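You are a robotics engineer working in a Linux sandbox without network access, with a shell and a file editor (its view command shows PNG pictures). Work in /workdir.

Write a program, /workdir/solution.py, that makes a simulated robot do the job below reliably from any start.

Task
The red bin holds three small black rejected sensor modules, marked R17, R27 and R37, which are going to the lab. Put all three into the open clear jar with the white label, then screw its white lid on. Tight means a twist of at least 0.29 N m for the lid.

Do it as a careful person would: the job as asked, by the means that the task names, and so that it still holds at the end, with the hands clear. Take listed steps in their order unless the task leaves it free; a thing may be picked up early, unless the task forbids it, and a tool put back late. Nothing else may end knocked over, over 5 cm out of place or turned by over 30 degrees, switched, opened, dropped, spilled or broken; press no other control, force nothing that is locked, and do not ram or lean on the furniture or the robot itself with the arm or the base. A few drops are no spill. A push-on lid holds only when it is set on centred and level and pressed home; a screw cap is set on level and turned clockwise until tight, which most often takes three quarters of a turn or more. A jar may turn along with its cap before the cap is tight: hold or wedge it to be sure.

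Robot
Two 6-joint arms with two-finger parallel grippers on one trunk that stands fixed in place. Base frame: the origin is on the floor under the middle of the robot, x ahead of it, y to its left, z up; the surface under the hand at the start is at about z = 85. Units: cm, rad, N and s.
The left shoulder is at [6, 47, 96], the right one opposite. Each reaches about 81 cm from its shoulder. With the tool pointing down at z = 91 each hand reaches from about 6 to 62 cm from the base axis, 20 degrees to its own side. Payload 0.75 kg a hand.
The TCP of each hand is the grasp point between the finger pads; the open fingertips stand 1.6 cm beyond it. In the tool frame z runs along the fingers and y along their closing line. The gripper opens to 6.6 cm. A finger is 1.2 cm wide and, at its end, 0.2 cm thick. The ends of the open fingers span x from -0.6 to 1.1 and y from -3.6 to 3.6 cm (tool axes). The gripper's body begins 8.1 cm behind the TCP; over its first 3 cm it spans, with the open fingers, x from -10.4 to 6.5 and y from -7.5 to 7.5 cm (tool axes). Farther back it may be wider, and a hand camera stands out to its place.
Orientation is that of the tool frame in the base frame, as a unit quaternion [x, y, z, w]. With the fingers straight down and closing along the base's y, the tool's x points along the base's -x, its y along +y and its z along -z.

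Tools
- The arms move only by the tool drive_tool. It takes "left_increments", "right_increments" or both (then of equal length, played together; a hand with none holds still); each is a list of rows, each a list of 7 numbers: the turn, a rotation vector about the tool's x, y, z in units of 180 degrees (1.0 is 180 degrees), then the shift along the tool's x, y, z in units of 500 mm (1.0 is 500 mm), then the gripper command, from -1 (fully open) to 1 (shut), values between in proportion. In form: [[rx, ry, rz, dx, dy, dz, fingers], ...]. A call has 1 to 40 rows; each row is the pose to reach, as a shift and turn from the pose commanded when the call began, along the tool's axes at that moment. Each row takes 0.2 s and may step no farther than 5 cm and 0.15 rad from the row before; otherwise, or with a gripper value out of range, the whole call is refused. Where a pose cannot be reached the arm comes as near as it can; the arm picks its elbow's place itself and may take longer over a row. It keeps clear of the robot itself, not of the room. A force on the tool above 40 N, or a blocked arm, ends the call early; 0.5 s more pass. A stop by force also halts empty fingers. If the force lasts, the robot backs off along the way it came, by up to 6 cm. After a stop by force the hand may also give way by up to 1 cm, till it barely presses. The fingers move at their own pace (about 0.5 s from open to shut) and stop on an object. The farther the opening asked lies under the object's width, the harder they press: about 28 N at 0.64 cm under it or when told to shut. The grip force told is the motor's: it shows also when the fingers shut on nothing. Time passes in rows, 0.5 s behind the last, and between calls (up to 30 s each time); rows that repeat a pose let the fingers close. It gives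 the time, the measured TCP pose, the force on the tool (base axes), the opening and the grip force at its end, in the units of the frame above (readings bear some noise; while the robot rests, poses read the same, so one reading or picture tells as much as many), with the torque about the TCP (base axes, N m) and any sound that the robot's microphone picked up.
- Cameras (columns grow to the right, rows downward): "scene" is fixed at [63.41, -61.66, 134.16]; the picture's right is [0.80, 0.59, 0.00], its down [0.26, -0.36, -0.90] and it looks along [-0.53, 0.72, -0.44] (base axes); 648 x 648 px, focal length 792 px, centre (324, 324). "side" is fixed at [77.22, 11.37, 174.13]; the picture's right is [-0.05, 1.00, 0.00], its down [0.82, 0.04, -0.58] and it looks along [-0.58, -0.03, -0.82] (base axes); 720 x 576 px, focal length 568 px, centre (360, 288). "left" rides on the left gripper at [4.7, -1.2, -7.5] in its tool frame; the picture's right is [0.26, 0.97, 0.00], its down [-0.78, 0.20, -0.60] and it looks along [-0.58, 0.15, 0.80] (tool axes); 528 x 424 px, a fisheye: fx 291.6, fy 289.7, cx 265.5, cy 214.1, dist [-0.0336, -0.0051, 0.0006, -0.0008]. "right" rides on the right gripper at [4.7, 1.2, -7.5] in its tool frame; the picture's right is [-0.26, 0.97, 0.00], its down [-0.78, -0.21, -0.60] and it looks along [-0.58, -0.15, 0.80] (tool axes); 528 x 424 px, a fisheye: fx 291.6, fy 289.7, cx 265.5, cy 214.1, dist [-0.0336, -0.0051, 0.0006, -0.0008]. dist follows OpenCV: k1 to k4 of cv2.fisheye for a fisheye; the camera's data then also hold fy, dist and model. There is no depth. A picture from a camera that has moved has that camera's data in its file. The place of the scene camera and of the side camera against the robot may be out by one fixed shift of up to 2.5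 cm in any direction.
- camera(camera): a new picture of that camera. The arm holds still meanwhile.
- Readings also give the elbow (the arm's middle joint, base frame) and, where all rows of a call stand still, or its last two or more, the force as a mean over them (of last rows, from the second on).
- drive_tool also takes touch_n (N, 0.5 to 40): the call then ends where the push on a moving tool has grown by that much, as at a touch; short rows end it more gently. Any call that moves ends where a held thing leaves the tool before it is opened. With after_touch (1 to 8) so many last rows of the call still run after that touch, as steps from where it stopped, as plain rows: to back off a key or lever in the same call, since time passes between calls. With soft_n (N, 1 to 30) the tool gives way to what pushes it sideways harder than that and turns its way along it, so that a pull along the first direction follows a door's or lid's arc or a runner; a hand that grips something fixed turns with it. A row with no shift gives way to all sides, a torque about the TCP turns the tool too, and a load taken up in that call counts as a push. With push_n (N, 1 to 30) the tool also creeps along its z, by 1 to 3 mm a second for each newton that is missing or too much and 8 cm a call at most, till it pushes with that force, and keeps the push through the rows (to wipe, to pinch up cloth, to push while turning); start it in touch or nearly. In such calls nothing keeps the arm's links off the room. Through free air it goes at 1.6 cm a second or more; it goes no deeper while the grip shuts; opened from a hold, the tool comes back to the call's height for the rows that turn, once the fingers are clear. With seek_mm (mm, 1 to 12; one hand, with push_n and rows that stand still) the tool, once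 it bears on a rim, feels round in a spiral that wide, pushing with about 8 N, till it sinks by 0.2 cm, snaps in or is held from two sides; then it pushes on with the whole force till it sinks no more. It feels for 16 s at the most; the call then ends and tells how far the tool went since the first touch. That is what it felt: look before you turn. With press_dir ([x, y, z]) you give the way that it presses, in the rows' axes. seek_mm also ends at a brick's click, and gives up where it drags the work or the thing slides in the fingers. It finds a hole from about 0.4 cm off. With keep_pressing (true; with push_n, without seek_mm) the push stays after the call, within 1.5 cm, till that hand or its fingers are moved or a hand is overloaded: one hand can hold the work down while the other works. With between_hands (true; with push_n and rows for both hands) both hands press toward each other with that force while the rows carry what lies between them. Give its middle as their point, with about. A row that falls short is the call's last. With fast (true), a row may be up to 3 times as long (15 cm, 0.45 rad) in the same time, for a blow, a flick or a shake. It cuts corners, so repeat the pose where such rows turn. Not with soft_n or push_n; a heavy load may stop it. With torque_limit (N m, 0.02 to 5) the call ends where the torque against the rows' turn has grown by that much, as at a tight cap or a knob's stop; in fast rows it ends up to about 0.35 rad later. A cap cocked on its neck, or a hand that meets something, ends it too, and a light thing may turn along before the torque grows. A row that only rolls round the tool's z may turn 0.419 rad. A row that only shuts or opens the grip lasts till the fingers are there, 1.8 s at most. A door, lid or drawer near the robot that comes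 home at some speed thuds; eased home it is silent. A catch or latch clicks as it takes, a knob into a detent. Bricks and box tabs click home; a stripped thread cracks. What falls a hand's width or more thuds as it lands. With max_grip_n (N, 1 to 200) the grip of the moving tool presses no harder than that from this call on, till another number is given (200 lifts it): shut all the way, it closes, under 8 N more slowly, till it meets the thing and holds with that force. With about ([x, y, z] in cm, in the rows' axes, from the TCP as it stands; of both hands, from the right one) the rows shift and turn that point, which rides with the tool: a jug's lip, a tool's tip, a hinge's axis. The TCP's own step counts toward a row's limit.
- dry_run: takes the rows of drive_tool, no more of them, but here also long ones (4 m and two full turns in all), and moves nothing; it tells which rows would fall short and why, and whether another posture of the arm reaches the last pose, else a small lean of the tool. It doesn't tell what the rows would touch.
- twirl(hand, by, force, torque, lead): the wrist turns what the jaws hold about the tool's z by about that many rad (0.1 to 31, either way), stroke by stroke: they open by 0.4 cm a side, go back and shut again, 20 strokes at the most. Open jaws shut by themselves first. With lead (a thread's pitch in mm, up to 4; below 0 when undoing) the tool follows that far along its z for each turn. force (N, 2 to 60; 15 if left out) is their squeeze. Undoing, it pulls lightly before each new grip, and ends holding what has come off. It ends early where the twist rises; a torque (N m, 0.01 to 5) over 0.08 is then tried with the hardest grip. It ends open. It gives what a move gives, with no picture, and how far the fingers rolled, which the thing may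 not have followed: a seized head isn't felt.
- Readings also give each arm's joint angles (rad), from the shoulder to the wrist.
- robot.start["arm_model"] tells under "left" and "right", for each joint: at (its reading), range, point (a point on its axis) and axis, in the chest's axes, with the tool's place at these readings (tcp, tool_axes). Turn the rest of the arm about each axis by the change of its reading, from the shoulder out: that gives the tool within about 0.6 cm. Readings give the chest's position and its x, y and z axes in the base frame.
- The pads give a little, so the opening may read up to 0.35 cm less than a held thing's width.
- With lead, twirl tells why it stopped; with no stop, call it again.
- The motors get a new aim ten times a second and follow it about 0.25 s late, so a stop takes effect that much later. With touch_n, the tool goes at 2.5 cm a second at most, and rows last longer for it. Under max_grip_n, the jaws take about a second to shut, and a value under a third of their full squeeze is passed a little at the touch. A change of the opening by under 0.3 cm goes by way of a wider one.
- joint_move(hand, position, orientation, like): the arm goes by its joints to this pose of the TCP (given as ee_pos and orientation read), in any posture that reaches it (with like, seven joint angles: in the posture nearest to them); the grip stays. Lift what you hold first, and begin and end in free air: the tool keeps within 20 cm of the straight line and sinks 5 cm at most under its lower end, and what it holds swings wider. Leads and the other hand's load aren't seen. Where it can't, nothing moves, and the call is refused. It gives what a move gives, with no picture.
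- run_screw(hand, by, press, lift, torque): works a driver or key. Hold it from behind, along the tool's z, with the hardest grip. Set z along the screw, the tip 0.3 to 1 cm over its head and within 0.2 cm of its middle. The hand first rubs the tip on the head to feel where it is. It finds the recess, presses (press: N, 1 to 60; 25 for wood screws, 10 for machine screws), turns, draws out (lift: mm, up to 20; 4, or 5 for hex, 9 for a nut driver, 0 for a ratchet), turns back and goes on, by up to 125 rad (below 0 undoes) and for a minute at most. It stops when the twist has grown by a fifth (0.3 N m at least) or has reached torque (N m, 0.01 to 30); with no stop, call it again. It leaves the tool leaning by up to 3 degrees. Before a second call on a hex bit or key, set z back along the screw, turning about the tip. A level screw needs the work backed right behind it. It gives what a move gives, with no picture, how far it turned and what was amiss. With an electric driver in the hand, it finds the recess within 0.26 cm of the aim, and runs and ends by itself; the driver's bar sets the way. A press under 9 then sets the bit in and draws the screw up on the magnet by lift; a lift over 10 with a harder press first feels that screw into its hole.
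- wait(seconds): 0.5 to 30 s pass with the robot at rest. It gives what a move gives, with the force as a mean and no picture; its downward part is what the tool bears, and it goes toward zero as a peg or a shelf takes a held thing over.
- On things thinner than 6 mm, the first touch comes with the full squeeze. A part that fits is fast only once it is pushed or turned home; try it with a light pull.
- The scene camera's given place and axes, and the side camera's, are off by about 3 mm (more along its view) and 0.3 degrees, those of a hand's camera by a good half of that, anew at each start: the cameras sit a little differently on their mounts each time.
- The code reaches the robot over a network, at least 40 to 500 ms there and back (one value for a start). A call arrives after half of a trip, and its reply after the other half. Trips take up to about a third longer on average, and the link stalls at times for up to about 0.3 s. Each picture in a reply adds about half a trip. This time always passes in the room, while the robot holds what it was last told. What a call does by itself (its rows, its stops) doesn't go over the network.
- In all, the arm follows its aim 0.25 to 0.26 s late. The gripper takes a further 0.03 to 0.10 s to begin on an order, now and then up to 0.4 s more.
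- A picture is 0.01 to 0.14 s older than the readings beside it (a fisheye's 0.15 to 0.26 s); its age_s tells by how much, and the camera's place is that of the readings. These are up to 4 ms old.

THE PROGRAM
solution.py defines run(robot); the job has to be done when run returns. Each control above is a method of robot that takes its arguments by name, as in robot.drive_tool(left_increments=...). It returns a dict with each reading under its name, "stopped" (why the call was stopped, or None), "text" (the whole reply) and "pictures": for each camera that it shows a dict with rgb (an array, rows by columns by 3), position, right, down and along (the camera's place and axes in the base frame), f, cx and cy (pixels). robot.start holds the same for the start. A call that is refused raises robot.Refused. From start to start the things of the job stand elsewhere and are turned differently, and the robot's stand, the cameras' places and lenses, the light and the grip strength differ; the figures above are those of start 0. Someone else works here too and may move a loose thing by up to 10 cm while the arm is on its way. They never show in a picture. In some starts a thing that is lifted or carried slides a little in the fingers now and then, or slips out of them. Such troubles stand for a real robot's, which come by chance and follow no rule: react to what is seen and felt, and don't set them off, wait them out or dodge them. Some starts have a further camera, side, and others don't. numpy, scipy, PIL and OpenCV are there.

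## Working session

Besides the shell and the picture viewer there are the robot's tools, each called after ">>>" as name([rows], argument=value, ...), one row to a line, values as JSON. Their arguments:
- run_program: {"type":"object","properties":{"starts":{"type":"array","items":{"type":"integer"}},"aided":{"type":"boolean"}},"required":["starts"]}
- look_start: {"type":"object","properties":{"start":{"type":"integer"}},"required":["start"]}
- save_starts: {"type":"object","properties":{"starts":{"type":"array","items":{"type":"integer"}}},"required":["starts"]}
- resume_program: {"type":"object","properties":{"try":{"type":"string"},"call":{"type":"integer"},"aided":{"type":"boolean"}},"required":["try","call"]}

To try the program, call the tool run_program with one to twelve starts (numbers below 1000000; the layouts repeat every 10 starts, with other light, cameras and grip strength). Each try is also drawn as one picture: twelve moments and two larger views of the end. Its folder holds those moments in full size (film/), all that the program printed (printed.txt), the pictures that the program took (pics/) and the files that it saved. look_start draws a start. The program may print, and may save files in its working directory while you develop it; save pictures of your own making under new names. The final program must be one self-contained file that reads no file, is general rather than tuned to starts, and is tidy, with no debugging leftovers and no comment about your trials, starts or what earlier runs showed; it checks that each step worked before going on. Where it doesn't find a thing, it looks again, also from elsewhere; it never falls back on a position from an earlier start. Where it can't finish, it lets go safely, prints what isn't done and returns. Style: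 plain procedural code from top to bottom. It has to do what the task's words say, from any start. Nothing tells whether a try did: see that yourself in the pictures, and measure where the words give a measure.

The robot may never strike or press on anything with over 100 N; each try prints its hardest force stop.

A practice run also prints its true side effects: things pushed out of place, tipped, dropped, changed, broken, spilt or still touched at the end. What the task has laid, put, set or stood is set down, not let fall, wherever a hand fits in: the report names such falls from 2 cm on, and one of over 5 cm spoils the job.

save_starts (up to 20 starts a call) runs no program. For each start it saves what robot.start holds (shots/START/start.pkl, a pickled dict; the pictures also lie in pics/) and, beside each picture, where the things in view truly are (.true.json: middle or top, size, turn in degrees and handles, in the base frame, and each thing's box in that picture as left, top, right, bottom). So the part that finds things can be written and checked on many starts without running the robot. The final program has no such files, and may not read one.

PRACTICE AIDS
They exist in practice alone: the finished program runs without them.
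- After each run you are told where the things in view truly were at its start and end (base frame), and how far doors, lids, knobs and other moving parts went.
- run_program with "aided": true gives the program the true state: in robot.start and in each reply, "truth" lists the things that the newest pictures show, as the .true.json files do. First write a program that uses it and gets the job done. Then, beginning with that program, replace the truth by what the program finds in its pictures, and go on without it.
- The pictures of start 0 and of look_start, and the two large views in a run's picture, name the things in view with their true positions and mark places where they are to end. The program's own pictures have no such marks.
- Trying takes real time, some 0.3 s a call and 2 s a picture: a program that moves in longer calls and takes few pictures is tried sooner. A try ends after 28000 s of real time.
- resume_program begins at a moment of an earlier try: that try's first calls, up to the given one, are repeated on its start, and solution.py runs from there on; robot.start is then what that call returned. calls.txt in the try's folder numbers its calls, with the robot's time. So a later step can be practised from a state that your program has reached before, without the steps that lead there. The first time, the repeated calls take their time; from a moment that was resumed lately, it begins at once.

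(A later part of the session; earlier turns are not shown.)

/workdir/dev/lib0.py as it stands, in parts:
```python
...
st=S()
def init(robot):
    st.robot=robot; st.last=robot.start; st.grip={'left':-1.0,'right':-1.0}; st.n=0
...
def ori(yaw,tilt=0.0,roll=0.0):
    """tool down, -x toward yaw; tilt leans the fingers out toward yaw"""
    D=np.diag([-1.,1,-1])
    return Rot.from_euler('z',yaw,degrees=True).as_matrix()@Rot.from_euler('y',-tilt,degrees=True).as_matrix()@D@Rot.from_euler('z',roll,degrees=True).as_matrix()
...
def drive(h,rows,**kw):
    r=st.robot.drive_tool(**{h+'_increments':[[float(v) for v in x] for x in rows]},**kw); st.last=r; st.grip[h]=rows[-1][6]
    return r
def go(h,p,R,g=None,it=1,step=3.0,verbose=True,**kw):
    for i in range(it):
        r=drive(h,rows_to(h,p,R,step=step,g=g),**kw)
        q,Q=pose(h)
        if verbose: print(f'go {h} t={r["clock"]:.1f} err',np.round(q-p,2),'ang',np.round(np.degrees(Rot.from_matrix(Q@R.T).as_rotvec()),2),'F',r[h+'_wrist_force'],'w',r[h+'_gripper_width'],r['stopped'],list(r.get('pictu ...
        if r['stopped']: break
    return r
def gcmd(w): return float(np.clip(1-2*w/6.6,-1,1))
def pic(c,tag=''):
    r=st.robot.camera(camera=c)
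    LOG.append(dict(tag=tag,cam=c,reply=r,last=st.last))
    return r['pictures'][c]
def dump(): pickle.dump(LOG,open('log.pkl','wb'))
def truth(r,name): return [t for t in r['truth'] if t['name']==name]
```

>>> run_program(starts=[1,3,5,6,8,9], aided=true)

```text
start 1: the program ran to its end; ended at 72 s after 65 calls; force stops 0; side effects: none; picture: runs/003_start1/film.png
truly, at the start (base frame, cm): rejected sensor module middle [50.5, 7.6, 85.7], turned -90.0 degrees; nozzle tip jar middle [43.8, -17.2, 89.4], turned -114.0 degrees; rejected sensor module middle [50.6, 3.6, 85.7], turned -90.0 degrees; rejected sensor module middle [50.7, -0.4, 85.7], turned -90.0 degrees; lid middle [45.0, -29.0, 85.7], turned -90.0 degrees; red reject bin middle [50.6, 3.0, 87.5], turned -90.0 degrees; hex key middle [62.6, -21.0, 85.2], turned -70.0 degrees; green module tray middle [65.4, -36.0, 85.4], turned -90.0 degrees; sensor module middle [61.4, -48.1, 85.7], turned -90.0 degrees
truly, at the end (base frame, cm): rejected sensor module middle [50.5, 7.6, 85.7], turned -90.0 degrees; nozzle tip jar middle [43.8, -17.2, 89.4], turned -114.0 degrees; rejected sensor module middle [50.6, 3.6, 85.7], turned -90.0 degrees; rejected sensor module middle [50.7, -0.4, 85.7], turned -90.0 degrees; lid middle [45.0, -29.0, 85.7], turned -90.0 degrees; red reject bin middle [50.6, 3.0, 87.5], turned -90.0 degrees
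truly, parts that move: top drawer slides from 0 (shut) to 380 (open) mm: 0 at the start, 0 to 0 on the way, 0 at the end

start 3: the program ran to its end; ended at 72 s after 65 calls; force stops 0; side effects: none; picture: runs/003_start3/film.png
truly, at the start (base frame, cm): rejected sensor module middle [47.9, 15.3, 85.7], turned -90.0 degrees; nozzle tip jar middle [40.2, -7.2, 89.4], turned 39.0 degrees; rejected sensor module middle [48.0, 11.3, 85.7], turned -90.0 degrees; rejected sensor module middle [48.1, 7.3, 85.7], turned -90.0 degrees; red reject bin middle [48.0, 10.7, 87.5], turned -90.0 degrees; lid middle [45.0, -24.0, 85.7], turned -90.0 degrees; hex key middle [60.0, -13.3, 85.2], turned -70.0 degrees
truly, at the end (base frame, cm): rejected sensor module middle [47.9, 15.3, 85.7], turned -90.0 degrees; nozzle tip jar middle [40.2, -7.2, 89.4], turned 39.0 degrees; rejected sensor module middle [48.0, 11.3, 85.7], turned -90.0 degrees; rejected sensor module middle [48.1, 7.3, 85.7], turned -90.0 degrees; red reject bin middle [48.0, 10.7, 87.5], turned -90.0 degrees; lid middle [45.0, -24.0, 85.7], turned -90.0 degrees
truly, parts that move: top drawer slides from 0 (shut) to 380 (open) mm: 0 at the start, 0 to 0 on the way, 0 at the end

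start 5: the program ran to its end; ended at 93 s after 65 calls; force stops 0; side effects: none; picture: runs/003_start5/film.png
truly, at the start (base frame, cm): rejected sensor module middle [42.9, 10.9, 85.7], turned -90.0 degrees; nozzle tip jar middle [45.7, -14.4, 89.4], turned 28.0 degrees; rejected sensor module middle [43.0, 6.9, 85.7], turned -90.0 degrees; rejected sensor module middle [43.1, 2.9, 85.7], turned -90.0 degrees; lid middle [40.0, -24.0, 85.7], turned -90.0 degrees; red reject bin middle [43.0, 6.3, 87.5], turned -90.0 degrees; hex key middle [55.0, -17.7, 85.2], turned -70.0 degrees; foam swab middle [61.3, -14.0, 85.4], turned -75.0 degrees; green module tray middle [57.8, -32.7, 85.4], turned -90.0 degrees; sensor module middle [61.8, -27.3, 85.7], turned -90.0 degrees; sensor module middle [61.8, -30.9, 85.7], turned -90.0 degrees; sensor module middle [61.8, -34.5, 85.7], turned -90.0 degrees; sensor module middle [53.8, -44.8, 85.7], turned -90.0 degrees
truly, at the end (base frame, cm): rejected sensor module middle [42.9, 10.9, 85.7], turned -90.0 degrees; nozzle tip jar middle [45.7, -14.4, 89.4], turned 28.0 degrees; rejected sensor module middle [43.0, 6.9, 85.7], turned -90.0 degrees; rejected sensor module middle [43.1, 2.9, 85.7], turned -90.0 degrees; red reject bin middle [43.0, 6.3, 87.5], turned -90.0 degrees; lid middle [40.0, -24.0, 85.7], turned -90.0 degrees; hex key middle [55.0, -17.7, 85.2], turned -70.0 degrees; top drawer middle [44.4, 14.6, 70.6], slid to 0.0 (shut 0.0, open 38.0); sensor module middle [53.8, -44.8, 85.7], turned -90.0 degrees; green module tray middle [57.8, -32.7, 85.4], turned -90.0 degrees
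truly, parts that move: top drawer slides from 0 (shut) to 380 (open) mm: 0 at the start, 0 to 0 on the way, 0 at the end

start 6: the program ran to its end; ended at 68 s after 65 calls; force stops 0; side effects: none; picture: runs/003_start6/film.png
truly, at the start (base frame, cm): rejected sensor module middle [42.9, 22.3, 85.7], turned -90.0 degrees; nozzle tip jar middle [34.6, -5.5, 89.4], turned 17.0 degrees; rejected sensor module middle [43.0, 18.3, 85.7], turned -90.0 degrees; rejected sensor module middle [43.1, 14.3, 85.7], turned -90.0 degrees; lid middle [40.0, -19.0, 85.7], turned -90.0 degrees; red reject bin middle [43.0, 17.7, 87.5], turned -90.0 degrees; hex key middle [55.0, -6.3, 85.2], turned -70.0 degrees; green module tray middle [57.8, -21.3, 85.4], turned -90.0 degrees; sensor module middle [53.8, -33.4, 85.7], turned -90.0 degrees; sensor module middle [61.8, -15.9, 85.7], turned -90.0 degrees; foam swab middle [61.3, -2.6, 85.4], turned -75.0 degrees; sensor module middle [61.8, -19.5, 85.7], turned -90.0 degrees
truly, at the end (base frame, cm): rejected sensor module middle [42.9, 22.3, 85.7], turned -90.0 degrees; nozzle tip jar middle [34.6, -5.5, 89.4], turned 17.0 degrees; rejected sensor module middle [43.0, 18.3, 85.7], turned -90.0 degrees; rejected sensor module middle [43.1, 14.3, 85.7], turned -90.0 degrees; red reject bin middle [43.0, 17.7, 87.5], turned -90.0 degrees; lid middle [40.0, -19.0, 85.7], turned -90.0 degrees; sensor module middle [53.8, -33.4, 85.7], turned -90.0 degrees; sensor module middle [53.8, -37.0, 85.7], turned -90.0 degrees; sensor module middle [53.8, -40.6, 85.7], turned -90.0 degrees; hex key middle [55.0, -6.3, 85.2], turned -70.0 degrees; top drawer middle [44.4, 19.6, 70.6], slid to 0.0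 (shut 0.0, open 38.0); sensor module middle [53.8, -44.2, 85.7], turned -90.0 degrees; sensor module middle [57.8, -33.4, 85.7], turned -90.0 degrees
truly, parts that move: top drawer slides from 0 (shut) to 380 (open) mm: 0 at the start, 0 to 0 on the way, 0 at the end

start 8: the program ran to its end; ended at 68 s after 65 calls; force stops 0; side effects: none; picture: runs/003_start8/film.png
truly, at the start (base frame, cm): rejected sensor module middle [47.9, 18.2, 85.7], turned -90.0 degrees; nozzle tip jar middle [37.7, -12.8, 89.4], turned 136.0 degrees; rejected sensor module middle [48.0, 14.2, 85.7], turned -90.0 degrees; rejected sensor module middle [48.1, 10.2, 85.7], turned -90.0 degrees; red reject bin middle [48.0, 13.6, 87.5], turned -90.0 degrees; lid middle [45.0, -24.0, 85.7], turned -90.0 degrees; hex key middle [60.0, -10.4, 85.2], turned -70.0 degrees
truly, at the end (base frame, cm): rejected sensor module middle [47.9, 18.2, 85.7], turned -90.0 degrees; nozzle tip jar middle [37.7, -12.8, 89.4], turned 136.0 degrees; rejected sensor module middle [48.0, 14.2, 85.7], turned -90.0 degrees; rejected sensor module middle [48.1, 10.2, 85.7], turned -90.0 degrees; red reject bin middle [48.0, 13.6, 87.5], turned -90.0 degrees; lid middle [45.0, -24.0, 85.7], turned -90.0 degrees
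truly, parts that move: top drawer slides from 0 (shut) to 380 (open) mm: 0 at the start, 0 to 0 on the way, 0 at the end

start 9: the program ran to its end; ended at 73 s after 65 calls; force stops 0; side effects: none; picture: runs/003_start9/film.png
truly, at the start (base frame, cm): rejected sensor module middle [45.5, 17.6, 85.7], turned -90.0 degrees; nozzle tip jar middle [34.4, -3.6, 89.4], turned -60.0 degrees; rejected sensor module middle [45.6, 13.6, 85.7], turned -90.0 degrees; rejected sensor module middle [45.7, 9.6, 85.7], turned -90.0 degrees; lid middle [40.0, -19.0, 85.7], turned -90.0 degrees; red reject bin middle [45.6, 13.0, 87.5], turned -90.0 degrees; hex key middle [57.6, -11.0, 85.2], turned -70.0 degrees
truly, at the end (base frame, cm): rejected sensor module middle [45.5, 17.6, 85.7], turned -90.0 degrees; nozzle tip jar middle [34.4, -3.6, 89.4], turned -60.0 degrees; rejected sensor module middle [45.6, 13.6, 85.7], turned -90.0 degrees; rejected sensor module middle [45.7, 9.6, 85.7], turned -90.0 degrees; red reject bin middle [45.6, 13.0, 87.5], turned -90.0 degrees; lid middle [40.0, -19.0, 85.7], turned -90.0 degrees; top drawer middle [44.4, 19.6, 70.6], slid to 0.0 (shut 0.0, open 38.0); sensor module middle [56.4, -38.1, 85.7], turned -90.0 degrees; sensor module middle [56.4, -41.7, 85.7], turned -90.0 degrees
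truly, parts that move: top drawer slides from 0 (shut) to 380 (open) mm: 0 at the start, 0 to 0 on the way, 0 at the end
```

```bash
cd /workdir/dev; for s in 1 3 5 6 8 9; do python ba.py ../runs/003_start$s > ../runs/003_start$s/ba.txt 2>&1 & if [ $s = 3 -o $s = 6 ]; then wait; fi; done; wait; cat ../runs/003_start3/ba.txt
cat > fitq.py <<'E'
from cam import *
import sys
np.set_printoptions(suppress=True,linewidth=200,precision=2)
def fk(m,q):
    R=np.eye(3);t=np.zeros(3);ax=[];pt=[]
    for j in range(7):
        if j==2: continue
        a=np.array(m['axis'][j]);a/=np.linalg.norm(a);p=np.array(m['point'][j])+[0,0,96]
        ax.append(R@a);pt.append(R@p+t)
        Q=Rot.from_rotvec(a*(q[j]-m['at'][j])).as_matrix(); t=R@(p-Q@p)+t; R=R@Q
    return np.array(ax),np.array(pt),R@(np.array(m['tcp'])+[0,0,96])+t
if __name__=='__main__':
  for s in (1,3,5,6,8,9):
    L=pickle.load(open(f'../runs/003_start{s}/loc.pkl','rb')); s0=pickle.load(open(f'../shots/{s}/start.pkl','rb'))
    for h in('right','left'):
        A=[];b=[];LL=[l for l in L if l['cam']==h and l['cnt']>40]
        for l in LL:
            ax,pt,tcp=fk(s0['arm_model'][h],l['last'][h+'_joint angles'])
            A.append(np.c_[np.vstack([ax.T,np.radians(np.cross(ax,tcp-pt)).T]),np.vstack([np.zeros((3,3)),np.eye(3)])]); b.append(np.r_[l['dw'],l['dp']])
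        A=np.vstack(A);b=np.concatenate(b); x=np.linalg.lstsq(np.vstack([A,np.diag([.05]*6+[1.5]*3)]),np.r_[b,np.zeros(9)],rcond=None)[0]; r=(b-A@x).reshape(-1,6)
        print(s,h,len(LL),'dq',x[:6],x[6:],'rms',np.sqrt((r**2).mean(0)),'| vertical dw',LL[0]['dw'],'dp',LL[0]['dp'])
E
python fitq.py
```

```text
fixed 259 [ 0.87  1.07 -0.88] [-0.17  0.12 -0.12]
fixed 27 [ 1.49 -0.34 -0.98] [-0.47  0.06  0.05]
r 291 [ 38. -25. 104.] dp [-0.01 -0.48 -0.3 ] dw [-3.14 -0.32  0.21] tool [ 2.88  1.28 -0.17] [0.6  0.11 1.48 0.   1.56 0.08]
r 272 [ 40. -15. 107.] dp [ 0.01 -0.47 -0.33] dw [-2.98 -0.59 -0.19] tool [2.67 1.46 0.14] [0.76 0.37 1.04 0.   1.72 0.06]
r 453 [ 34.  -3. 106.] dp [-0.25 -0.68 -0.59] dw [-2.65 -0.93 -0.93] tool [2.23 1.71 0.92] [ 1.01  0.83  0.25 -0.01  2.06  0.01]
r 434 [ 34.  -2. 106.] dp [-0.24 -0.63 -0.6 ] dw [-2.69 -0.99 -0.9 ] tool [2.55 1.31 0.89] [ 1.01  0.83  0.26 -0.01  2.06  0.18]
r 407 [ 34.  -2. 105.] dp [-0.2  -0.61 -0.58] dw [-2.74 -0.97 -0.8 ] tool [2.21 1.88 0.83] [ 1.02  0.83  0.31 -0.01  2.02 -0.02]
r 434 [ 36. -10. 110.] dp [-0.05 -0.54 -0.59] dw [-2.76 -0.86 -0.  ] tool [ 2.2   1.59 -1.  ] [ 0.89  0.12  1.35 -0.    1.25  0.01]
r 220 [ 32. -22. 100.] dp [-0.29 -0.37 -0.73] dw [-2.69 -0.22  1.22] tool [ 0.58  1.74 -2.32] [ 0.75 -0.39  2.36  0.07  0.38 -0.08]
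r 140 [ 31. -21. 101.] dp [-0.65  0.02 -0.8 ] dw [-2.22 -0.17  2.08] tool [-0.94  1.54 -2.46] [ 0.79 -0.45  2.5   0.55  0.07 -0.56]
r 339 [ 28. -25. 110.] dp [ 0.14 -0.38 -0.21] dw [-3.19 -0.77 -0.  ] tool [3.04 0.97 0.77] [ 0.75 -0.    1.46  0.06  1.93  0.22]
l 312 [ 35.  15. 108.] dp [ 0.04 -0.47 -0.66] dw [-2.44  0.48 -1.84] tool [ 2.17 -1.22  1.84] [0.84 0.25 1.16 0.   1.72 0.13]
l 112 [ 42.  14. 102.] dp [ 0.07 -0.31 -0.75] dw [-2.49  0.46 -1.7 ] tool [2.48 0.46 1.71] [0.74 0.47 1.04 0.   1.64 0.74]
l 173 [ 42.   6. 102.] dp [ 0.14 -0.49 -0.64] dw [-1.75  0.46 -1.68] tool [ 2.17 -0.15  1.16] [ 0.9   0.54  0.95 -0.14  1.44  0.56]
l 438 [ 34.   1. 105.] dp [ 0.08 -0.64 -0.66] dw [-2.22  0.58 -2.33] tool [ 1.88 -1.51  2.21] [ 1.04  0.83  0.27 -0.03  2.    0.08]
l 412 [ 33.   1. 104.] dp [ 0.03 -0.54 -0.66] dw [-2.24  0.76 -2.28] tool [ 2.23 -0.94  2.22] [ 1.05  0.83  0.33 -0.02  1.98  0.32]
l 288 [ 35.  -3. 104.] dp [ 0.11 -0.62 -0.41] dw [-1.73 -0.08 -1.23] tool [ 1.42 -1.46  0.61] [ 1.06  0.44  1.13 -0.06  1.07  0.13]
l 53 [ 30.   5. 103.] dp [ 0.3  -0.52 -0.17] dw [-1.17 -0.85  0.39] tool [-0.41 -1.44 -0.1 ] [ 1.06 -0.05  2.05 -0.02  0.18  0.02]
l 29 [ 30.   5. 104.] dp [ 0.25  0.16 -0.64] dw [-2.   -1.93  1.28] tool [-1.41 -2.7   0.28] [ 1.05 -0.06  2.22 -0.   -0.29  0.  ]
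l 321 [ 28.  15. 110.] dp [-0.07 -0.49 -0.77] dw [-2.72  1.16 -1.92] tool [ 2.08 -1.35  2.5 ] [0.96 0.29 1.06 0.02 2.04 0.09]
1 right 9 dq [ 1.11 -0.36  1.07 -2.49 -0.75  3.64] [-0.58 -0.16 -0.38] rms [0.21 0.17 0.35 0.19 0.24 0.16] | vertical dw [-1.75 -1.69 -2.66] dp [-0.78 -0.41 -0.58]
1 left 7 dq [ 0.01 -2.09  3.69  2.11 -3.97  3.78] [-0.52  0.24 -0.31] rms [0.2  0.24 0.26 0.25 0.24 0.18] | vertical dw [-3.41 -0.15  3.26] dp [-1.29 -0.05 -0.59]
3 right 9 dq [ 0.65  0.5   0.04 -2.58  1.12  0.42] [-0.09 -0.11 -0.03] rms [0.06 0.13 0.09 0.1  0.17 0.09] | vertical dw [-3.14 -0.32  0.21] dp [-0.01 -0.48 -0.3 ]
3 left 8 dq [-0.7   0.41  0.17  1.97 -2.08 -2.18] [-0.26  0.03 -0.18] rms [0.1  0.13 0.12 0.09 0.2  0.07] | vertical dw [-2.44  0.48 -1.84] dp [ 0.04 -0.47 -0.66]
5 right 9 dq [-0.47 -0.95  1.77  1.21 -1.57  0.15] [-0.18 -0.41 -0.08] rms [0.11 0.12 0.13 0.12 0.12 0.15] | vertical dw [ 1.35 -0.1  -0.68] dp [-0.34 -0.56 -0.29]
5 left 8 dq [ 0.51 -0.72  1.77 -0.23 -2.52  1.91] [-0.16  0.   -0.18] rms [0.1  0.24 0.2  0.11 0.09 0.23] | vertical dw [-1.   -0.99  1.51] dp [-0.29 -0.33 -0.41]
6 right 9 dq [-0.65 -0.54 -0.27  3.12  1.98 -4.53] [ 0.1  -0.59 -0.5 ] rms [0.19 0.09 0.24 0.12 0.17 0.17] | vertical dw [2.02 2.73 3.85] dp [-0.7  -0.73 -0.18]
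6 left 9 dq [-0.31  1.08 -0.5  -0.14  0.71  1.47] [-0.28  0.05 -0.32] rms [0.08 0.1  0.13 0.14 0.23 0.15] | vertical dw [1.02 0.74 1.71] dp [-0.16  0.38 -1.01]
8 right 9 dq [ 0.96 -0.75  0.87 -0.01 -2.47 -0.14] [-0.44 -0.14 -0.08] rms [0.14 0.17 0.09 0.12 0.11 0.19] | vertical dw [ 1.11 -2.17  1.04] dp [-0.55  0.47 -0.12]
8 left 8 dq [-1.3   0.64 -0.57  2.87  3.37  2.47] [ 0.31  0.53 -0.19] rms [0.35 0.15 0.31 0.2  0.24 0.11] | vertical dw [0.73 4.51 3.25] dp [-0.14  1.41 -0.38]
9 right 9 dq [ 0.6  -0.88  1.73 -0.56 -0.67 -2.4 ] [-0.67 -0.08 -0.47] rms [0.27 0.22 0.22 0.23 0.22 0.19] | vertical dw [-0.14 -0.2   2.82] dp [-1.4  -0.29 -0.72]
9 left 9 dq [ 0.85 -0.41  1.67 -2.91 -1.22 -1.23] [-0.68  0.15 -0.49] rms [0.17 0.19 0.29 0.38 0.16 0.2 ] | vertical dw [ 1.88 -2.29 -1.63] dp [-0.79  0.52 -1.01]
```

```bash
cd /workdir; cat > dev/lib1.py <<'E'
CAL={9:{'right':([0.6,-0.88,1.73,-0.56,-0.67,-2.4],[-0.67,-0.08,-0.47]),'left':([0.85,-0.41,1.67,-2.91,-1.22,-1.23],[-0.68,0.15,-0.49])},
6:{'right':([-0.65,-0.54,-0.27,3.12,1.98,-4.53],[0.1,-0.59,-0.5]),'left':([-0.31,1.08,-0.5,-0.14,0.71,1.47],[-0.28,0.05,-0.32])},
3:{'right':([0.65,0.5,0.04,-2.58,1.12,0.42],[-0.09,-0.11,-0.03]),'left':([-0.7,0.41,0.17,1.97,-2.08,-2.18],[-0.26,0.03,-0.18])}}
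def fk(m,q):
    R=np.eye(3);t=np.zeros(3);ax=[];pt=[]
    for j in range(7):
        if j==2: continue
        a=np.array(m['axis'][j]);a=a/np.linalg.norm(a);p=np.array(m['point'][j])+[0,0,96]
        ax.append(R@a);pt.append(R@p+t)
        Q=Rot.from_rotvec(a*(q[j]-m['at'][j])).as_matrix(); t=R@(p-Q@p)+t; R=R@Q
    return np.array(ax),np.array(pt),R@(np.array(m['tcp'])+[0,0,96])+t
def pose(h,r=None):
    r=r or st.last
    p,R=np.array(r[h+'_ee_pos'],float), Rot.from_quat(r[h+'_orientation']).as_matrix()
    dq,t=CAL[st.s][h]; dq=np.radians(dq)
    ax,pt,tcp=fk(st.model[h],r[h+'_joint angles'])
    return p+np.cross(ax,tcp-pt).T@dq+t, Rot.from_rotvec(ax.T@dq).as_matrix()@R
def setup(robot,s):
    init(robot); st.s=s
    st.model=pickle.load(open(f'/workdir/shots/{s}/start.pkl','rb'))['arm_model']
    np.set_printoptions(suppress=True,precision=2,linewidth=200)
def grip(h,g,n=1,**kw):
    r=drive(h,[[0,0,0,0,0,0,g]]*n,**kw); print('grip',h,r[h+'_gripper_width'],r[h+'_grip_force'],r['stopped'],[l for l in r['text'].split('\n') if 'sound' in l or 'heard' in l]); return r
def show(names=('rejected sensor module','nozzle tip jar','lid'),cam='side'):
    r=st.robot.camera(camera=cam)
    print('   TRUTH',[(t['name'][:3],t['centre'],t['yaw'],t['tilt']) for t in r['truth'] if t['name'] in names]); return r
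E
cat > dev/exp3.py <<'E'
def run(robot):
    setup(robot,9)
    go('right',[22,-28,112],ori(45))
    mods=sorted([t['centre'] for t in truth(robot.start,'rejected sensor module')],key=lambda c:c[1]); J=np.array(truth(robot.start,'nozzle tip jar')[0]['centre'])
    for k,m in enumerate(mods):
        R=ori(0)
        go('left',[m[0],m[1],95],R,g=gcmd(3.4),it=2)
        go('left',[m[0],m[1],90],R,it=2); pic('left')
        go('left',[m[0],m[1],87.3],R,it=2,step=1); pic('left')
        grip('left',1.0,max_grip_n=12)
        go('left',[m[0],m[1],100],ori(0,5),step=2); pic('left'); show()
        R=ori(-60,8)
        go('left',[J[0],J[1],98],R,it=3); pic('left')
        if k==0:
            go('left',[J[0],J[1],95],R,it=2,step=1); pic('left')
        else:
            for z in np.arange(95,91.4,-0.5):
                go('left',[J[0]+(94.5-z)*0.0,J[1],z],R,step=1)
                if z<93.6: show()
                if k==1 and z<92.6: break
            pic('left'); pic('scene')
        grip('left',gcmd(2.1)); r=robot.wait(seconds=1); print(r['text'][-300:]); show(); pic('left')
        go('left',[J[0],J[1],99],R,step=1); show()
        go('left',[m[0]-3,m[1],100],ori(0,5))
    dump()
E
cat dev/lib0.py dev/lib1.py dev/exp3.py > solution.py
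```

```text
(no output)
```

>>> run_program(starts=[9], aided=true)

```text
start 9: the program ran to its end; ended at 100 s after 98 calls; force stops 2, the hardest at 46 N; side effects: tip jar was pushed out of place; picture: runs/004_start9/film.png
truly, at the start (base frame, cm): rejected sensor module middle [45.5, 17.6, 85.7], turned -90.0 degrees; nozzle tip jar middle [34.4, -3.6, 89.4], turned -60.0 degrees; rejected sensor module middle [45.6, 13.6, 85.7], turned -90.0 degrees; rejected sensor module middle [45.7, 9.6, 85.7], turned -90.0 degrees; lid middle [40.0, -19.0, 85.7], turned -90.0 degrees; red reject bin middle [45.6, 13.0, 87.5], turned -90.0 degrees; hex key middle [57.6, -11.0, 85.2], turned -70.0 degrees
truly, at the end (base frame, cm): rejected sensor module middle [45.9, 17.4, 85.7], turned -91.0 degrees; nozzle tip jar middle [46.6, 16.1, 90.6], turned 10.0 degrees; rejected sensor module middle [45.5, 13.4, 85.7], turned -91.0 degrees; rejected sensor module middle [45.6, 9.6, 85.7], turned -90.0 degrees; red reject bin middle [45.6, 13.0, 87.5], turned -90.0 degrees; top drawer middle [44.4, 19.6, 70.6], slid to 0.0 (shut 0.0, open 38.0); lid middle [40.0, -19.0, 85.7], turned -90.0 degrees; black shim plate middle [67.3, 37.2, 85.1], turned -90.0 degrees; hex key middle [57.6, -11.0, 85.2], turned -70.0 degrees; foam swab middle [63.9, -7.3, 85.4], turned -75.0 degrees; sensor module middle [56.4, -38.1, 85.7], turned -90.0 degrees
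truly, parts that move: top drawer slides from 0 (shut) to 380 (open) mm: 0 at the start, 0 to 0 on the way, 0 at the end; middle drawer slides from 0 (shut) to 380 (open) mm: 0 at the start, 0 to 0 on the way, 0 at the end
 [-0.01 -0.04 -0.07] F [17.7, -29.1, 3.2] w 0.01 None []
go left t=85.8 err [0.   0.01 0.04] ang [-0.17 -0.08 -0.  ] F [12.9, -20.4, 0.9] w 0.01 None []
   TRUTH [('rej', [45.9, 17.4, 85.7], -91.0, 0), ('noz', [46.6, 16.1, 90.6], 10.0, 2), ('rej', [45.5, 13.4, 85.7], -91.0, 0), ('rej', [45.6, 9.6, 85.7], -90.0, 0), ('lid', [40.0, -19.0, 85.7], -90.0, 0)]
go left t=86.9 err [-0.01 -0.02  0.2 ] ang [-0.11  0.03  0.12] F [15.6, -27.2, 3.6] w 0.01 None []
   TRUTH [('rej', [45.9, 17.4, 85.7], -91.0, 0), ('noz', [46.6, 16.1, 90.6], 10.0, 2), ('rej', [45.5, 13.4, 85.7], -91.0, 0), ('rej', [45.6, 9.6, 85.7], -90.0, 0), ('lid', [40.0, -19.0, 85.7], -90.0, 0)]
go left t=88.1 err [-0.05  0.02 -0.1 ] ang [-0.12  0.03  0.14] F [15.3, -26.9, 4.3] w 0.01 None []
   TRUTH [('rej', [45.9, 17.4, 85.7], -91.0, 0), ('noz', [46.6, 16.1, 90.6], 10.0, 2), ('rej', [45.5, 13.4, 85.7], -91.0, 0), ('rej', [45.6, 9.6, 85.7], -90.0, 0), ('lid', [40.0, -19.0, 85.7], -90.0, 0)]
go left t=89.2 err [ 0.   -0.02  0.19] ang [-0.17 -0.07  0.18] F [6.7, -11.5, -0.9] w 0.01 None []
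   TRUTH [('rej', [45.9, 17.4, 85.7], -91.0, 0), ('noz', [46.6, 16.1, 90.6], 10.0, 2), ('rej', [45.5, 13.4, 85.7], -91.0, 0), ('rej', [45.6, 9.6, 85.7], -90.0, 0), ('lid', [40.0, -19.0, 85.7], -90.0, 0)]
go left t=90.4 err [ 0.09 -0.05  0.65] ang [-0.27 -0.29 -0.14] F [11.5, -19.2, 3.9] w 0.01 None []
   TRUTH [('rej', [45.9, 17.4, 85.7], -91.0, 0), ('noz', [46.6, 16.1, 90.6], 10.0, 2), ('rej', [45.5, 13.4, 85.7], -91.0, 0), ('rej', [45.6, 9.6, 85.7], -90.0, 0), ('lid', [40.0, -19.0, 85.7], -90.0, 0)]
grip left 2.11 0.1 None []
, 0.1, -0.03]
right_gripper_width: 6.6
right_grip_force: 0.1
right_joint angles: [0.862, -0.333, 0.0, 1.703, 0.014, 1.77, 0.129]
right_elbow: [3.5, -50.12, 126.23]
chest position: [0.01, 0.02, 96.02]
chest axes: [[1.0, 0.0, 0.0], [0.0, 1.0, 0.0], [0.0, 0.0, 1.0]]
stops so far: 2, the hardest at 46 N
   TRUTH [('rej', [45.9, 17.4, 85.7], -91.0, 0), ('noz', [46.6, 16.1, 90.6], 10.0, 2), ('rej', [45.5, 13.4, 85.7], -91.0, 0), ('rej', [45.6, 9.6, 85.7], -90.0, 0), ('lid', [40.0, -19.0, 85.7], -90.0, 0)]
go left t=96.9 err [0.17 0.1  1.48] ang [-1.38 -0.74  0.45] F [-8.8, 12.8, -3.9] w 2.11 None []
   TRUTH [('rej', [45.9, 17.4, 85.7], -91.0, 0), ('noz', [46.6, 16.1, 90.6], 10.0, 2), ('rej', [45.5, 13.4, 85.7], -91.0, 0), ('rej', [45.6, 9.6, 85.7], -90.0, 0), ('lid', [40.0, -19.0, 85.7], -90.0, 0)]
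go left t=99.8 err [-0.62  0.39 -2.24] ang [ 1.53  2.16 -1.63] F [16.5, -13.0, 2.9] w 2.11 None []
```

```bash
cd /workdir; grep -v -E '^(right_|chest|stops|, |left_)' runs/004_start9/printed.txt | cut -c1-190 | head -48
```

```text
go right t=2.1 err [-0.57  0.34 -0.71] ang [-0.12  0.33 -0.18] F [6.4, 10.2, 5.6] w 6.6 None []
go left t=4.5 err [-0.76 -0.02 -0.42] ang [ 0.52  0.2  -0.23] F [-19.5, 17.6, -6.4] w 3.41 None []
go left t=5.4 err [ 0.03 -0.11  0.03] ang [-0.05 -0.12 -0.01] F [-21.5, 19.1, -7.3] w 3.41 None []
go left t=6.5 err [-0.18  0.03 -0.57] ang [ 0.54  0.56 -0.4 ] F [9.9, -8.5, 3.7] w 3.41 None []
go left t=7.4 err [-0.18 -0.   -0.45] ang [ 0.31  0.57 -0.38] F [-11.7, 9.7, -5.6] w 3.41 None []
go left t=8.9 err [-0.06 -0.07  0.44] ang [-0.39 -0.12 -0.24] F [9.9, -9.5, 3.7] w 3.41 None []
go left t=9.8 err [ 0.08 -0.06  0.24] ang [-0.28 -0.47  0.07] F [8.6, -7.1, 3.3] w 3.41 None []
grip left 0.0 11.3 None []
go left t=15.1 err [0.74 0.38 0.44] ang [-0.14 -0.15  1.1 ] F [-0.2, 0.2, 2.3] w 0.0 None []
   TRUTH [('rej', [45.5, 17.6, 85.7], -90.0, 0), ('noz', [34.4, -3.6, 89.4], -60.0, 0), ('rej', [45.6, 13.6, 85.7], -90.0, 0), ('rej', [45.7, 9.6, 85.7], -90.0, 0), ('lid', [40.0, -19.0, 85.
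go left t=18.0 err [ 0.3  -0.35  0.71] ang [-0.18 -0.92  0.84] F [-7.8, 11.5, -3.3] w 0.0 None []
go left t=18.9 err [-0.16 -0.28 -1.82] ang [ 1.11  0.79 -0.47] F [15.1, -26.8, 4.4] w 0.0 None []
go left t=20.0 err [-0.09  0.15 -0.39] ang [ 0.62  0.43 -0.31] F [-1.4, 0.4, -7.1] w 0.0 None []
go left t=21.7 err [0.03 0.06 0.18] ang [ 0.11 -0.1  -0.26] F [17.5, -29.8, 5.8] w 0.0 None []
go left t=22.6 err [0.06 0.02 0.2 ] ang [-0.2  -0.19 -0.34] F [3.0, -4.8, -3.6] w 0.0 None []
grip left 2.11 0.0 None []
.8, 1.56]
   TRUTH [('rej', [45.5, 17.6, 85.7], -90.0, 0), ('noz', [34.4, -3.6, 89.4], -60.0, 0), ('rej', [45.6, 13.6, 85.7], -90.0, 0), ('rej', [45.7, 9.6, 85.7], -90.0, 0), ('lid', [40.0, -19.0, 85.
go left t=27.8 err [-0.1  -0.04  2.19] ang [-1.97 -0.8   0.44] F [-6.4, 10.5, -2.4] w 2.11 None []
   TRUTH [('rej', [45.5, 17.6, 85.7], -90.0, 0), ('noz', [34.4, -3.6, 89.4], -60.0, 0), ('rej', [45.6, 13.6, 85.7], -90.0, 0), ('rej', [45.7, 9.6, 85.7], -90.0, 0), ('lid', [40.0, -19.0, 85.
go left t=30.5 err [-0.35  0.36 -2.66] ang [ 1.66  2.02 -1.33] F [20.1, -19.9, 4.4] w 2.11 None []
go left t=32.1 err [-0.24  0.13  0.38] ang [-0.16 -0.14  0.33] F [15.5, -14.2, 4.1] w 3.42 None []
go left t=33.0 err [-0.15  0.11  0.37] ang [-0.39 -0.36  0.32] F [1.1, -2.5, 0.2] w 3.42 None []
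go left t=34.1 err [ 0.09 -0.23  1.27] ang [-0.86 -0.91 -0.38] F [3.0, -0.9, 5.0] w 3.42 None []
go left t=35.0 err [-0.16 -0.09  0.01] ang [-0.06  0.01 -0.45] F [2.5, -1.3, 5.3] w 3.42 None []
go left t=36.5 err [-0.06 -0.14 -0.  ] ang [-0.09  0.04 -0.3 ] F [3.0, -2.0, 5.6] w 3.42 None []
go left t=37.4 err [-0.07 -0.13 -0.13] ang [ 0.02  0.03 -0.2 ] F [1.8, -2.2, 5.5] w 3.42 None []
grip left 0.0 18.9 None []
go left t=42.4 err [ 0.56  0.41 -2.26] ang [1.95 1.98 1.02] F [1.2, 0.4, -7.1] w 0.0 None []
   TRUTH [('rej', [45.5, 17.6, 85.7], -90.0, 0), ('noz', [34.4, -3.6, 89.4], -60.0, 0), ('rej', [45.5, 13.4, 85.7], -91.0, 0), ('rej', [45.7, 9.6, 85.7], -90.0, 0), ('lid', [40.0, -19.0, 85.
go left t=45.4 err [1.81 0.9  3.29] ang [-1.87 -2.41  6.21] F [-4.3, 7.6, -0.5] w 0.0 None []
go left t=46.5 err [-0.26 -0.01 -2.03] ang [ 1.9   0.73 -0.73] F [17.0, -28.6, 5.3] w 0.0 None []
go left t=47.4 err [-0.14 -0.1  -0.4 ] ang [ 0.36  0.17 -0.71] F [14.0, -25.1, 3.7] w 0.0 None []
go left t=48.9 err [-0.11 -0.13  0.25] ang [-0.38 -0.23 -0.25] F [16.8, -30.4, 5.5] w 0.0 None []
go left t=49.8 err [-0.1  -0.01  0.27] ang [-0.27 -0.03 -0.05] F [5.8, -10.5, -1.5] w 0.0 None []
go left t=50.6 err [-0.05 -0.02  0.22] ang [-0.27 -0.02  0.05] F [10.6, -19.1, 2.3] w 0.0 None []
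go left t=51.5 err [ 0.01  0.08 -0.2 ] ang [0.03 0.07 0.24] F [14.1, -25.0, 3.9] w 0.0 None []
   TRUTH [('rej', [45.5, 17.6, 85.7], -90.0, 0), ('noz', [34.4, -3.6, 89.4], -60.0, 0), ('rej', [45.5, 13.4, 85.7], -91.0, 0), ('rej', [45.7, 9.6, 85.7], -90.0, 0), ('lid', [40.0, -19.0, 85.
go left t=52.7 err [0.02 0.09 0.32] ang [-0.12  0.04  0.22] F [3.5, -7.1, -1.7] w 0.0 None []
   TRUTH [('rej', [45.5, 17.6, 85.7], -90.0, 0), ('noz', [34.4, -3.6, 89.4], -60.0, 0), ('rej', [45.5, 13.4, 85.7], -91.0, 0), ('rej', [45.7, 9.6, 85.7], -90.0, 0), ('lid', [40.0, -19.0, 85.
go left t=53.9 err [ 0.13  0.06 -0.19] ang [-0.01 -0.29 -0.06] F [14.2, -22.4, 3.4] w 0.0 None []
   TRUTH [('rej', [45.5, 17.6, 85.7], -90.0, 0), ('noz', [34.5, -3.7, 89.5], -60.0, 2), ('rej', [45.5, 13.4, 85.7], -91.0, 0), ('rej', [45.7, 9.6, 85.7], -90.0, 0), ('lid', [40.0, -19.0, 85.
grip left 1.14 0.1 None []
5, 2.03, 0.49]
   TRUTH [('rej', [45.5, 17.6, 85.7], -90.0, 0), ('noz', [35.0, -3.6, 89.5], -59.0, 1), ('rej', [45.5, 13.4, 85.7], -91.0, 0), ('rej', [45.7, 9.6, 85.7], -90.0, 0), ('lid', [40.0, -19.0, 85.
go left t=64.6 err [0.14 0.11 1.47] ang [-1.12 -0.75  0.47] F [-8.0, 11.9, -3.5] w 1.15 None []
   TRUTH [('rej', [45.5, 17.6, 85.7], -90.0, 0), ('noz', [34.9, -3.3, 97.4], -59.0, 2), ('rej', [45.5, 13.4, 85.7], -91.0, 0), ('rej', [45.7, 9.6, 85.7], -90.0, 0), ('lid', [40.0, -19.0, 85.
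go left t=67.3 err [-0.3   0.04 -2.3 ] ang [ 1.66  2.25 -1.53] F [17.1, -15.7, 3.5] w 1.21 None []
```

View /workdir/runs/004_start9/film.png

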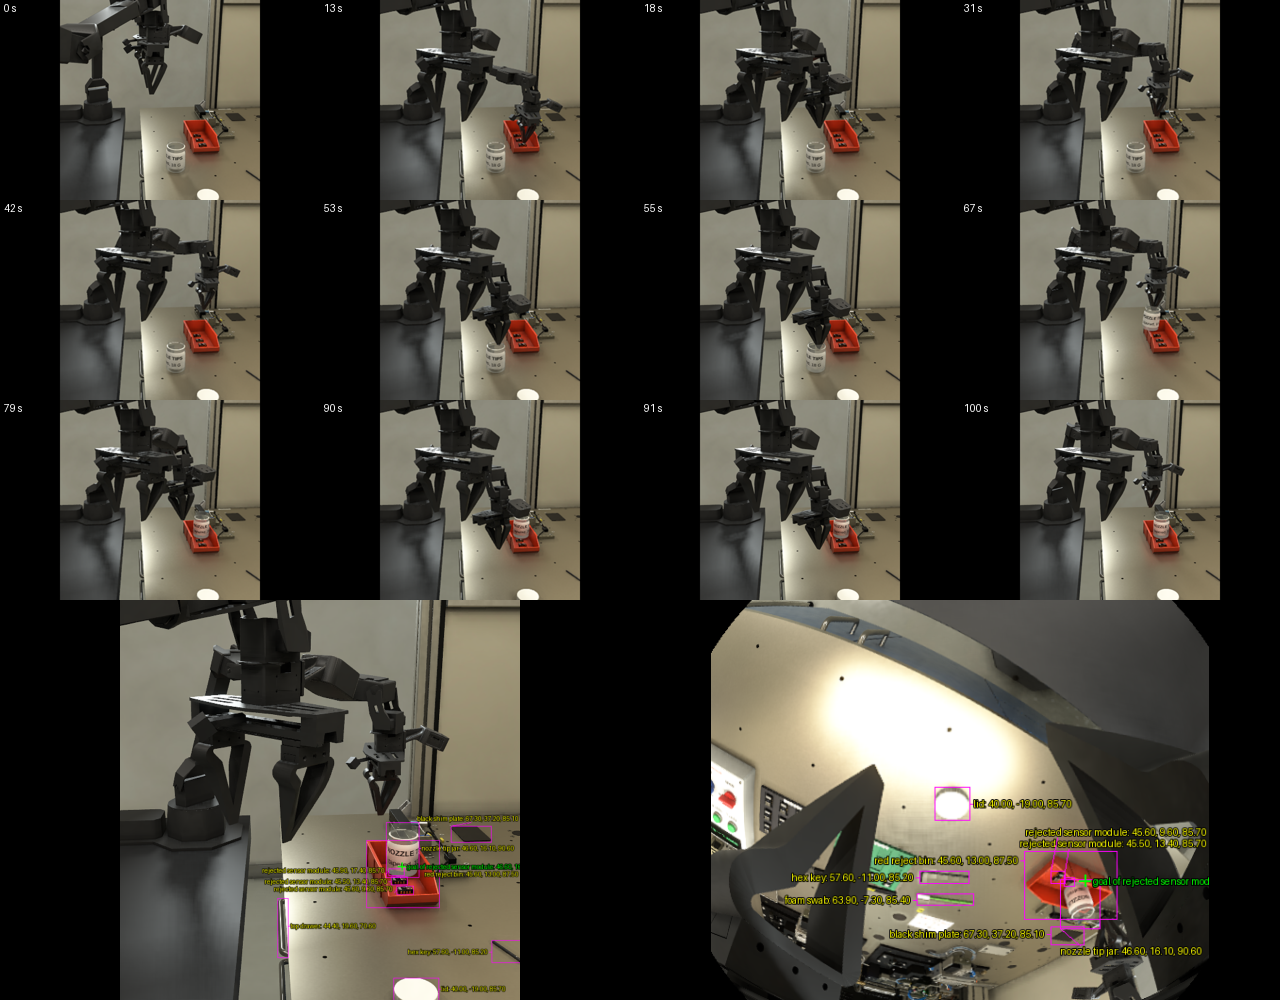

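```bash
cd /workdir; cat > dev/exp4.py <<'E'
def run(robot):
    init(robot); np.set_printoptions(suppress=True,precision=2,linewidth=200)
    V=dict(verbose=False)
    go('left',[22,30,112],ori(-45),**V)
    h='right'
    for rad in (42,55):
        a=np.radians(25); P=np.array([6+rad*np.cos(a),-47+rad*np.sin(a),97]); R=ori(25)
        go(h,P,R,**V); robot.wait(seconds=1); st.last=robot.wait(seconds=.5)
        p0,R0=pose(h); print('radius',rad,p0-P); cum=np.zeros(3); q0=np.array(st.last[h+'_joint angles'])
        def stepd(d,n=1,hold=0):
            nonlocal cum
            d=np.array(d,float); cum=cum+d
            drive(h,[[0,0,0,*(d/50*min(k,n)/n),-1] for k in range(1,n+hold+1)])
            a=R0.T@(pose(h)[0]-p0); F=R0.T@st.last[h+'_wrist_force']; st.last=robot.wait(seconds=1); b=R0.T@(pose(h)[0]-p0)
            print(d,n,hold,'err',a-cum,'later',b-a,'F',F,'dq',np.degrees(np.array(st.last[h+'_joint angles'])-q0)[[0,1,3,5]])
        for d in [[0,0,.3]]*4+[[0,0,-.3]]*4: stepd(d)
        stepd([0,0,-4],4);stepd([0,0,4],4);stepd([0,0,-4],12);stepd([0,0,4],12);stepd([0,0,-4],4,4);stepd([0,0,4],4,4)
        for d in [[.3,0,0]]*3+[[-.3,0,0]]*3+[[0,.3,0]]*3+[[0,-.3,0]]*3: stepd(d)
E
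cat dev/lib0.py dev/exp4.py > solution.py
```

```text
(no output)
```

>>> run_program(starts=[9])

```text
start 9: the program ran to its end; ended at 163 s after 111 calls; force stops 0; side effects: none; picture: runs/005_start9/film.png
truly, at the start (base frame, cm): rejected sensor module middle [45.5, 17.6, 85.7], turned -90.0 degrees; nozzle tip jar middle [34.4, -3.6, 89.4], turned -60.0 degrees; rejected sensor module middle [45.6, 13.6, 85.7], turned -90.0 degrees; rejected sensor module middle [45.7, 9.6, 85.7], turned -90.0 degrees; lid middle [40.0, -19.0, 85.7], turned -90.0 degrees; red reject bin middle [45.6, 13.0, 87.5], turned -90.0 degrees; hex key middle [57.6, -11.0, 85.2], turned -70.0 degrees
truly, at the end (base frame, cm): rejected sensor module middle [45.5, 17.6, 85.7], turned -90.0 degrees; nozzle tip jar middle [34.4, -3.6, 89.4], turned -60.0 degrees; rejected sensor module middle [45.6, 13.6, 85.7], turned -90.0 degrees; rejected sensor module middle [45.7, 9.6, 85.7], turned -90.0 degrees; green module tray middle [60.4, -26.0, 85.4], turned -90.0 degrees; sensor module middle [64.4, -24.2, 85.7], turned -90.0 degrees; sensor module middle [64.4, -20.6, 85.7], turned -90.0 degrees; sensor module middle [64.4, -27.8, 85.7], turned -90.0 degrees; sensor module middle [64.4, -31.4, 85.7], turned -90.0 degrees; hex key middle [57.6, -11.0, 85.2], turned -70.0 degrees; sensor module middle [56.4, -38.1, 85.7], turned -90.0 degrees; sensor module middle [60.4, -38.1, 85.7], turned -90.0 degrees; antistatic dust brush middle [70.1, -28.5, 85.4], turned -78.0 degrees; sensor module middle [64.4, -38.1, 85.7], turned -90.0 degrees; lid middle [40.0, -19.0, 85.7], turned -90.0 degrees; foam swab middle [63.9, -7.3, 85.4], turned -75.0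 degrees
 -2.86]
[ 0.   0.  -0.3] 1 0 err [ 0.04 -0.    1.18] later [-0.01  0.01 -0.05] F [18.42 -0.4   6.31] dq [ 0.11  0.23  2.98 -2.29]
[ 0.   0.  -0.3] 1 0 err [0.06 0.02 1.16] later [-0.01  0.01 -0.22] F [19.06  0.33  7.71] dq [ 0.11  0.23  2.18 -1.6 ]
[ 0.   0.  -0.3] 1 0 err [0.08 0.03 0.94] later [-0.01 -0.   -0.04] F [20.92 -0.33  7.61] dq [ 0.11  0.11  1.49 -0.97]
[ 0.  0. -4.] 4 0 err [0.1  0.06 0.22] later [-0.07  0.   -0.17] F [17.24  0.71  4.52] dq [  0.11   6.25 -19.6   13.29]
[0. 0. 4.] 4 0 err [-0.    0.03  2.33] later [0.05 0.   0.01] F [-35.44  -0.57  -4.43] dq [ 0.11  1.83  1.2  -0.8 ]
[ 0.  0. -4.] 12 0 err [0.11 0.06 0.16] later [-0.01  0.   -0.01] F [22.1   0.45  6.62] dq [  0.11   5.1  -17.3   12.03]
[0. 0. 4.] 12 0 err [-0.05  0.    2.32] later [ 0.01  0.   -0.04] F [-35.74   0.07  -5.22] dq [ 0.11  2.23  0.29 -0.4 ]
[ 0.  0. -4.] 4 4 err [0.09 0.07 0.08] later [-0.01  0.   -0.01] F [20.72  0.58  4.62] dq [  0.11   5.44 -18.11  12.49]
[0. 0. 4.] 4 4 err [0.1  0.02 2.23] later [ 0.01  0.   -0.03] F [-35.18  -0.89  -5.03] dq [ 0.11  1.6   1.32 -0.8 ]
[0.3 0.  0. ] 1 0 err [0.02 0.05 2.23] later [ 0.03  0.   -0.03] F [-35.27  -1.16  -4.13] dq [ 0.23  0.52  3.38 -1.78]
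[0.3 0.  0. ] 1 0 err [0.04 0.05 2.12] later [ 0.    0.01 -0.05] F [-34.36  -0.51  -3.93] dq [ 0.23 -0.69  5.33 -2.46]
[0.3 0.  0. ] 1 0 err [0.04 0.05 2.18] later [ 0.02  0.01 -0.02] F [-34.5   -0.68  -4.13] dq [ 0.23 -1.6   7.28 -3.5 ]
[-0.3  0.   0. ] 1 0 err [0.19 0.07 1.58] later [-0.05  0.02 -0.14] F [11.24 -1.37  7.5 ] dq [ 0.23 -1.78  6.07 -2.98]
[-0.3  0.   0. ] 1 0 err [0.15 0.09 0.39] later [-0.03  0.01 -0.08] F [26.32  1.12  6.62] dq [ 0.23 -1.78  4.01 -2.06]
[-0.3  0.   0. ] 1 0 err [0.13 0.09 0.1 ] later [-0.04 -0.01  0.01] F [28.95  0.47  7.72] dq [ 0.23 -0.57  1.38 -0.92]
[0.  0.3 0. ] 1 0 err [ 0.06 -0.06  0.1 ] later [0.01 0.02 0.05] F [-7.12 -0.56 -6.21] dq [ 0.4  -0.46  1.38 -0.92]
[0.  0.3 0. ] 1 0 err [ 0.11 -0.08  0.19] later [0.   0.04 0.03] F [12.61 -0.03  2.81] dq [ 0.69 -0.46  1.38 -0.92]
[0.  0.3 0. ] 1 0 err [ 0.09 -0.04  0.23] later [-0.01  0.02  0.02] F [ 7.68 -0.79 -1.2 ] dq [ 1.03 -0.46  1.38 -0.92]
[ 0.  -0.3  0. ] 1 0 err [0.07 0.22 0.2 ] later [-0.02 -0.05 -0.01] F [29.66  0.15  6.62] dq [ 0.92 -0.46  1.32 -0.92]
[ 0.  -0.3  0. ] 1 0 err [0.06 0.18 0.14] later [-0.   -0.01  0.01] F [15.25 -0.22  3.11] dq [ 0.63 -0.4   1.2  -0.8 ]
[ 0.  -0.3  0. ] 1 0 err [0.05 0.17 0.16] later [-0.   -0.04  0.03] F [9.22 0.38 0.21] dq [ 0.23 -0.4   1.09 -0.69]
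```

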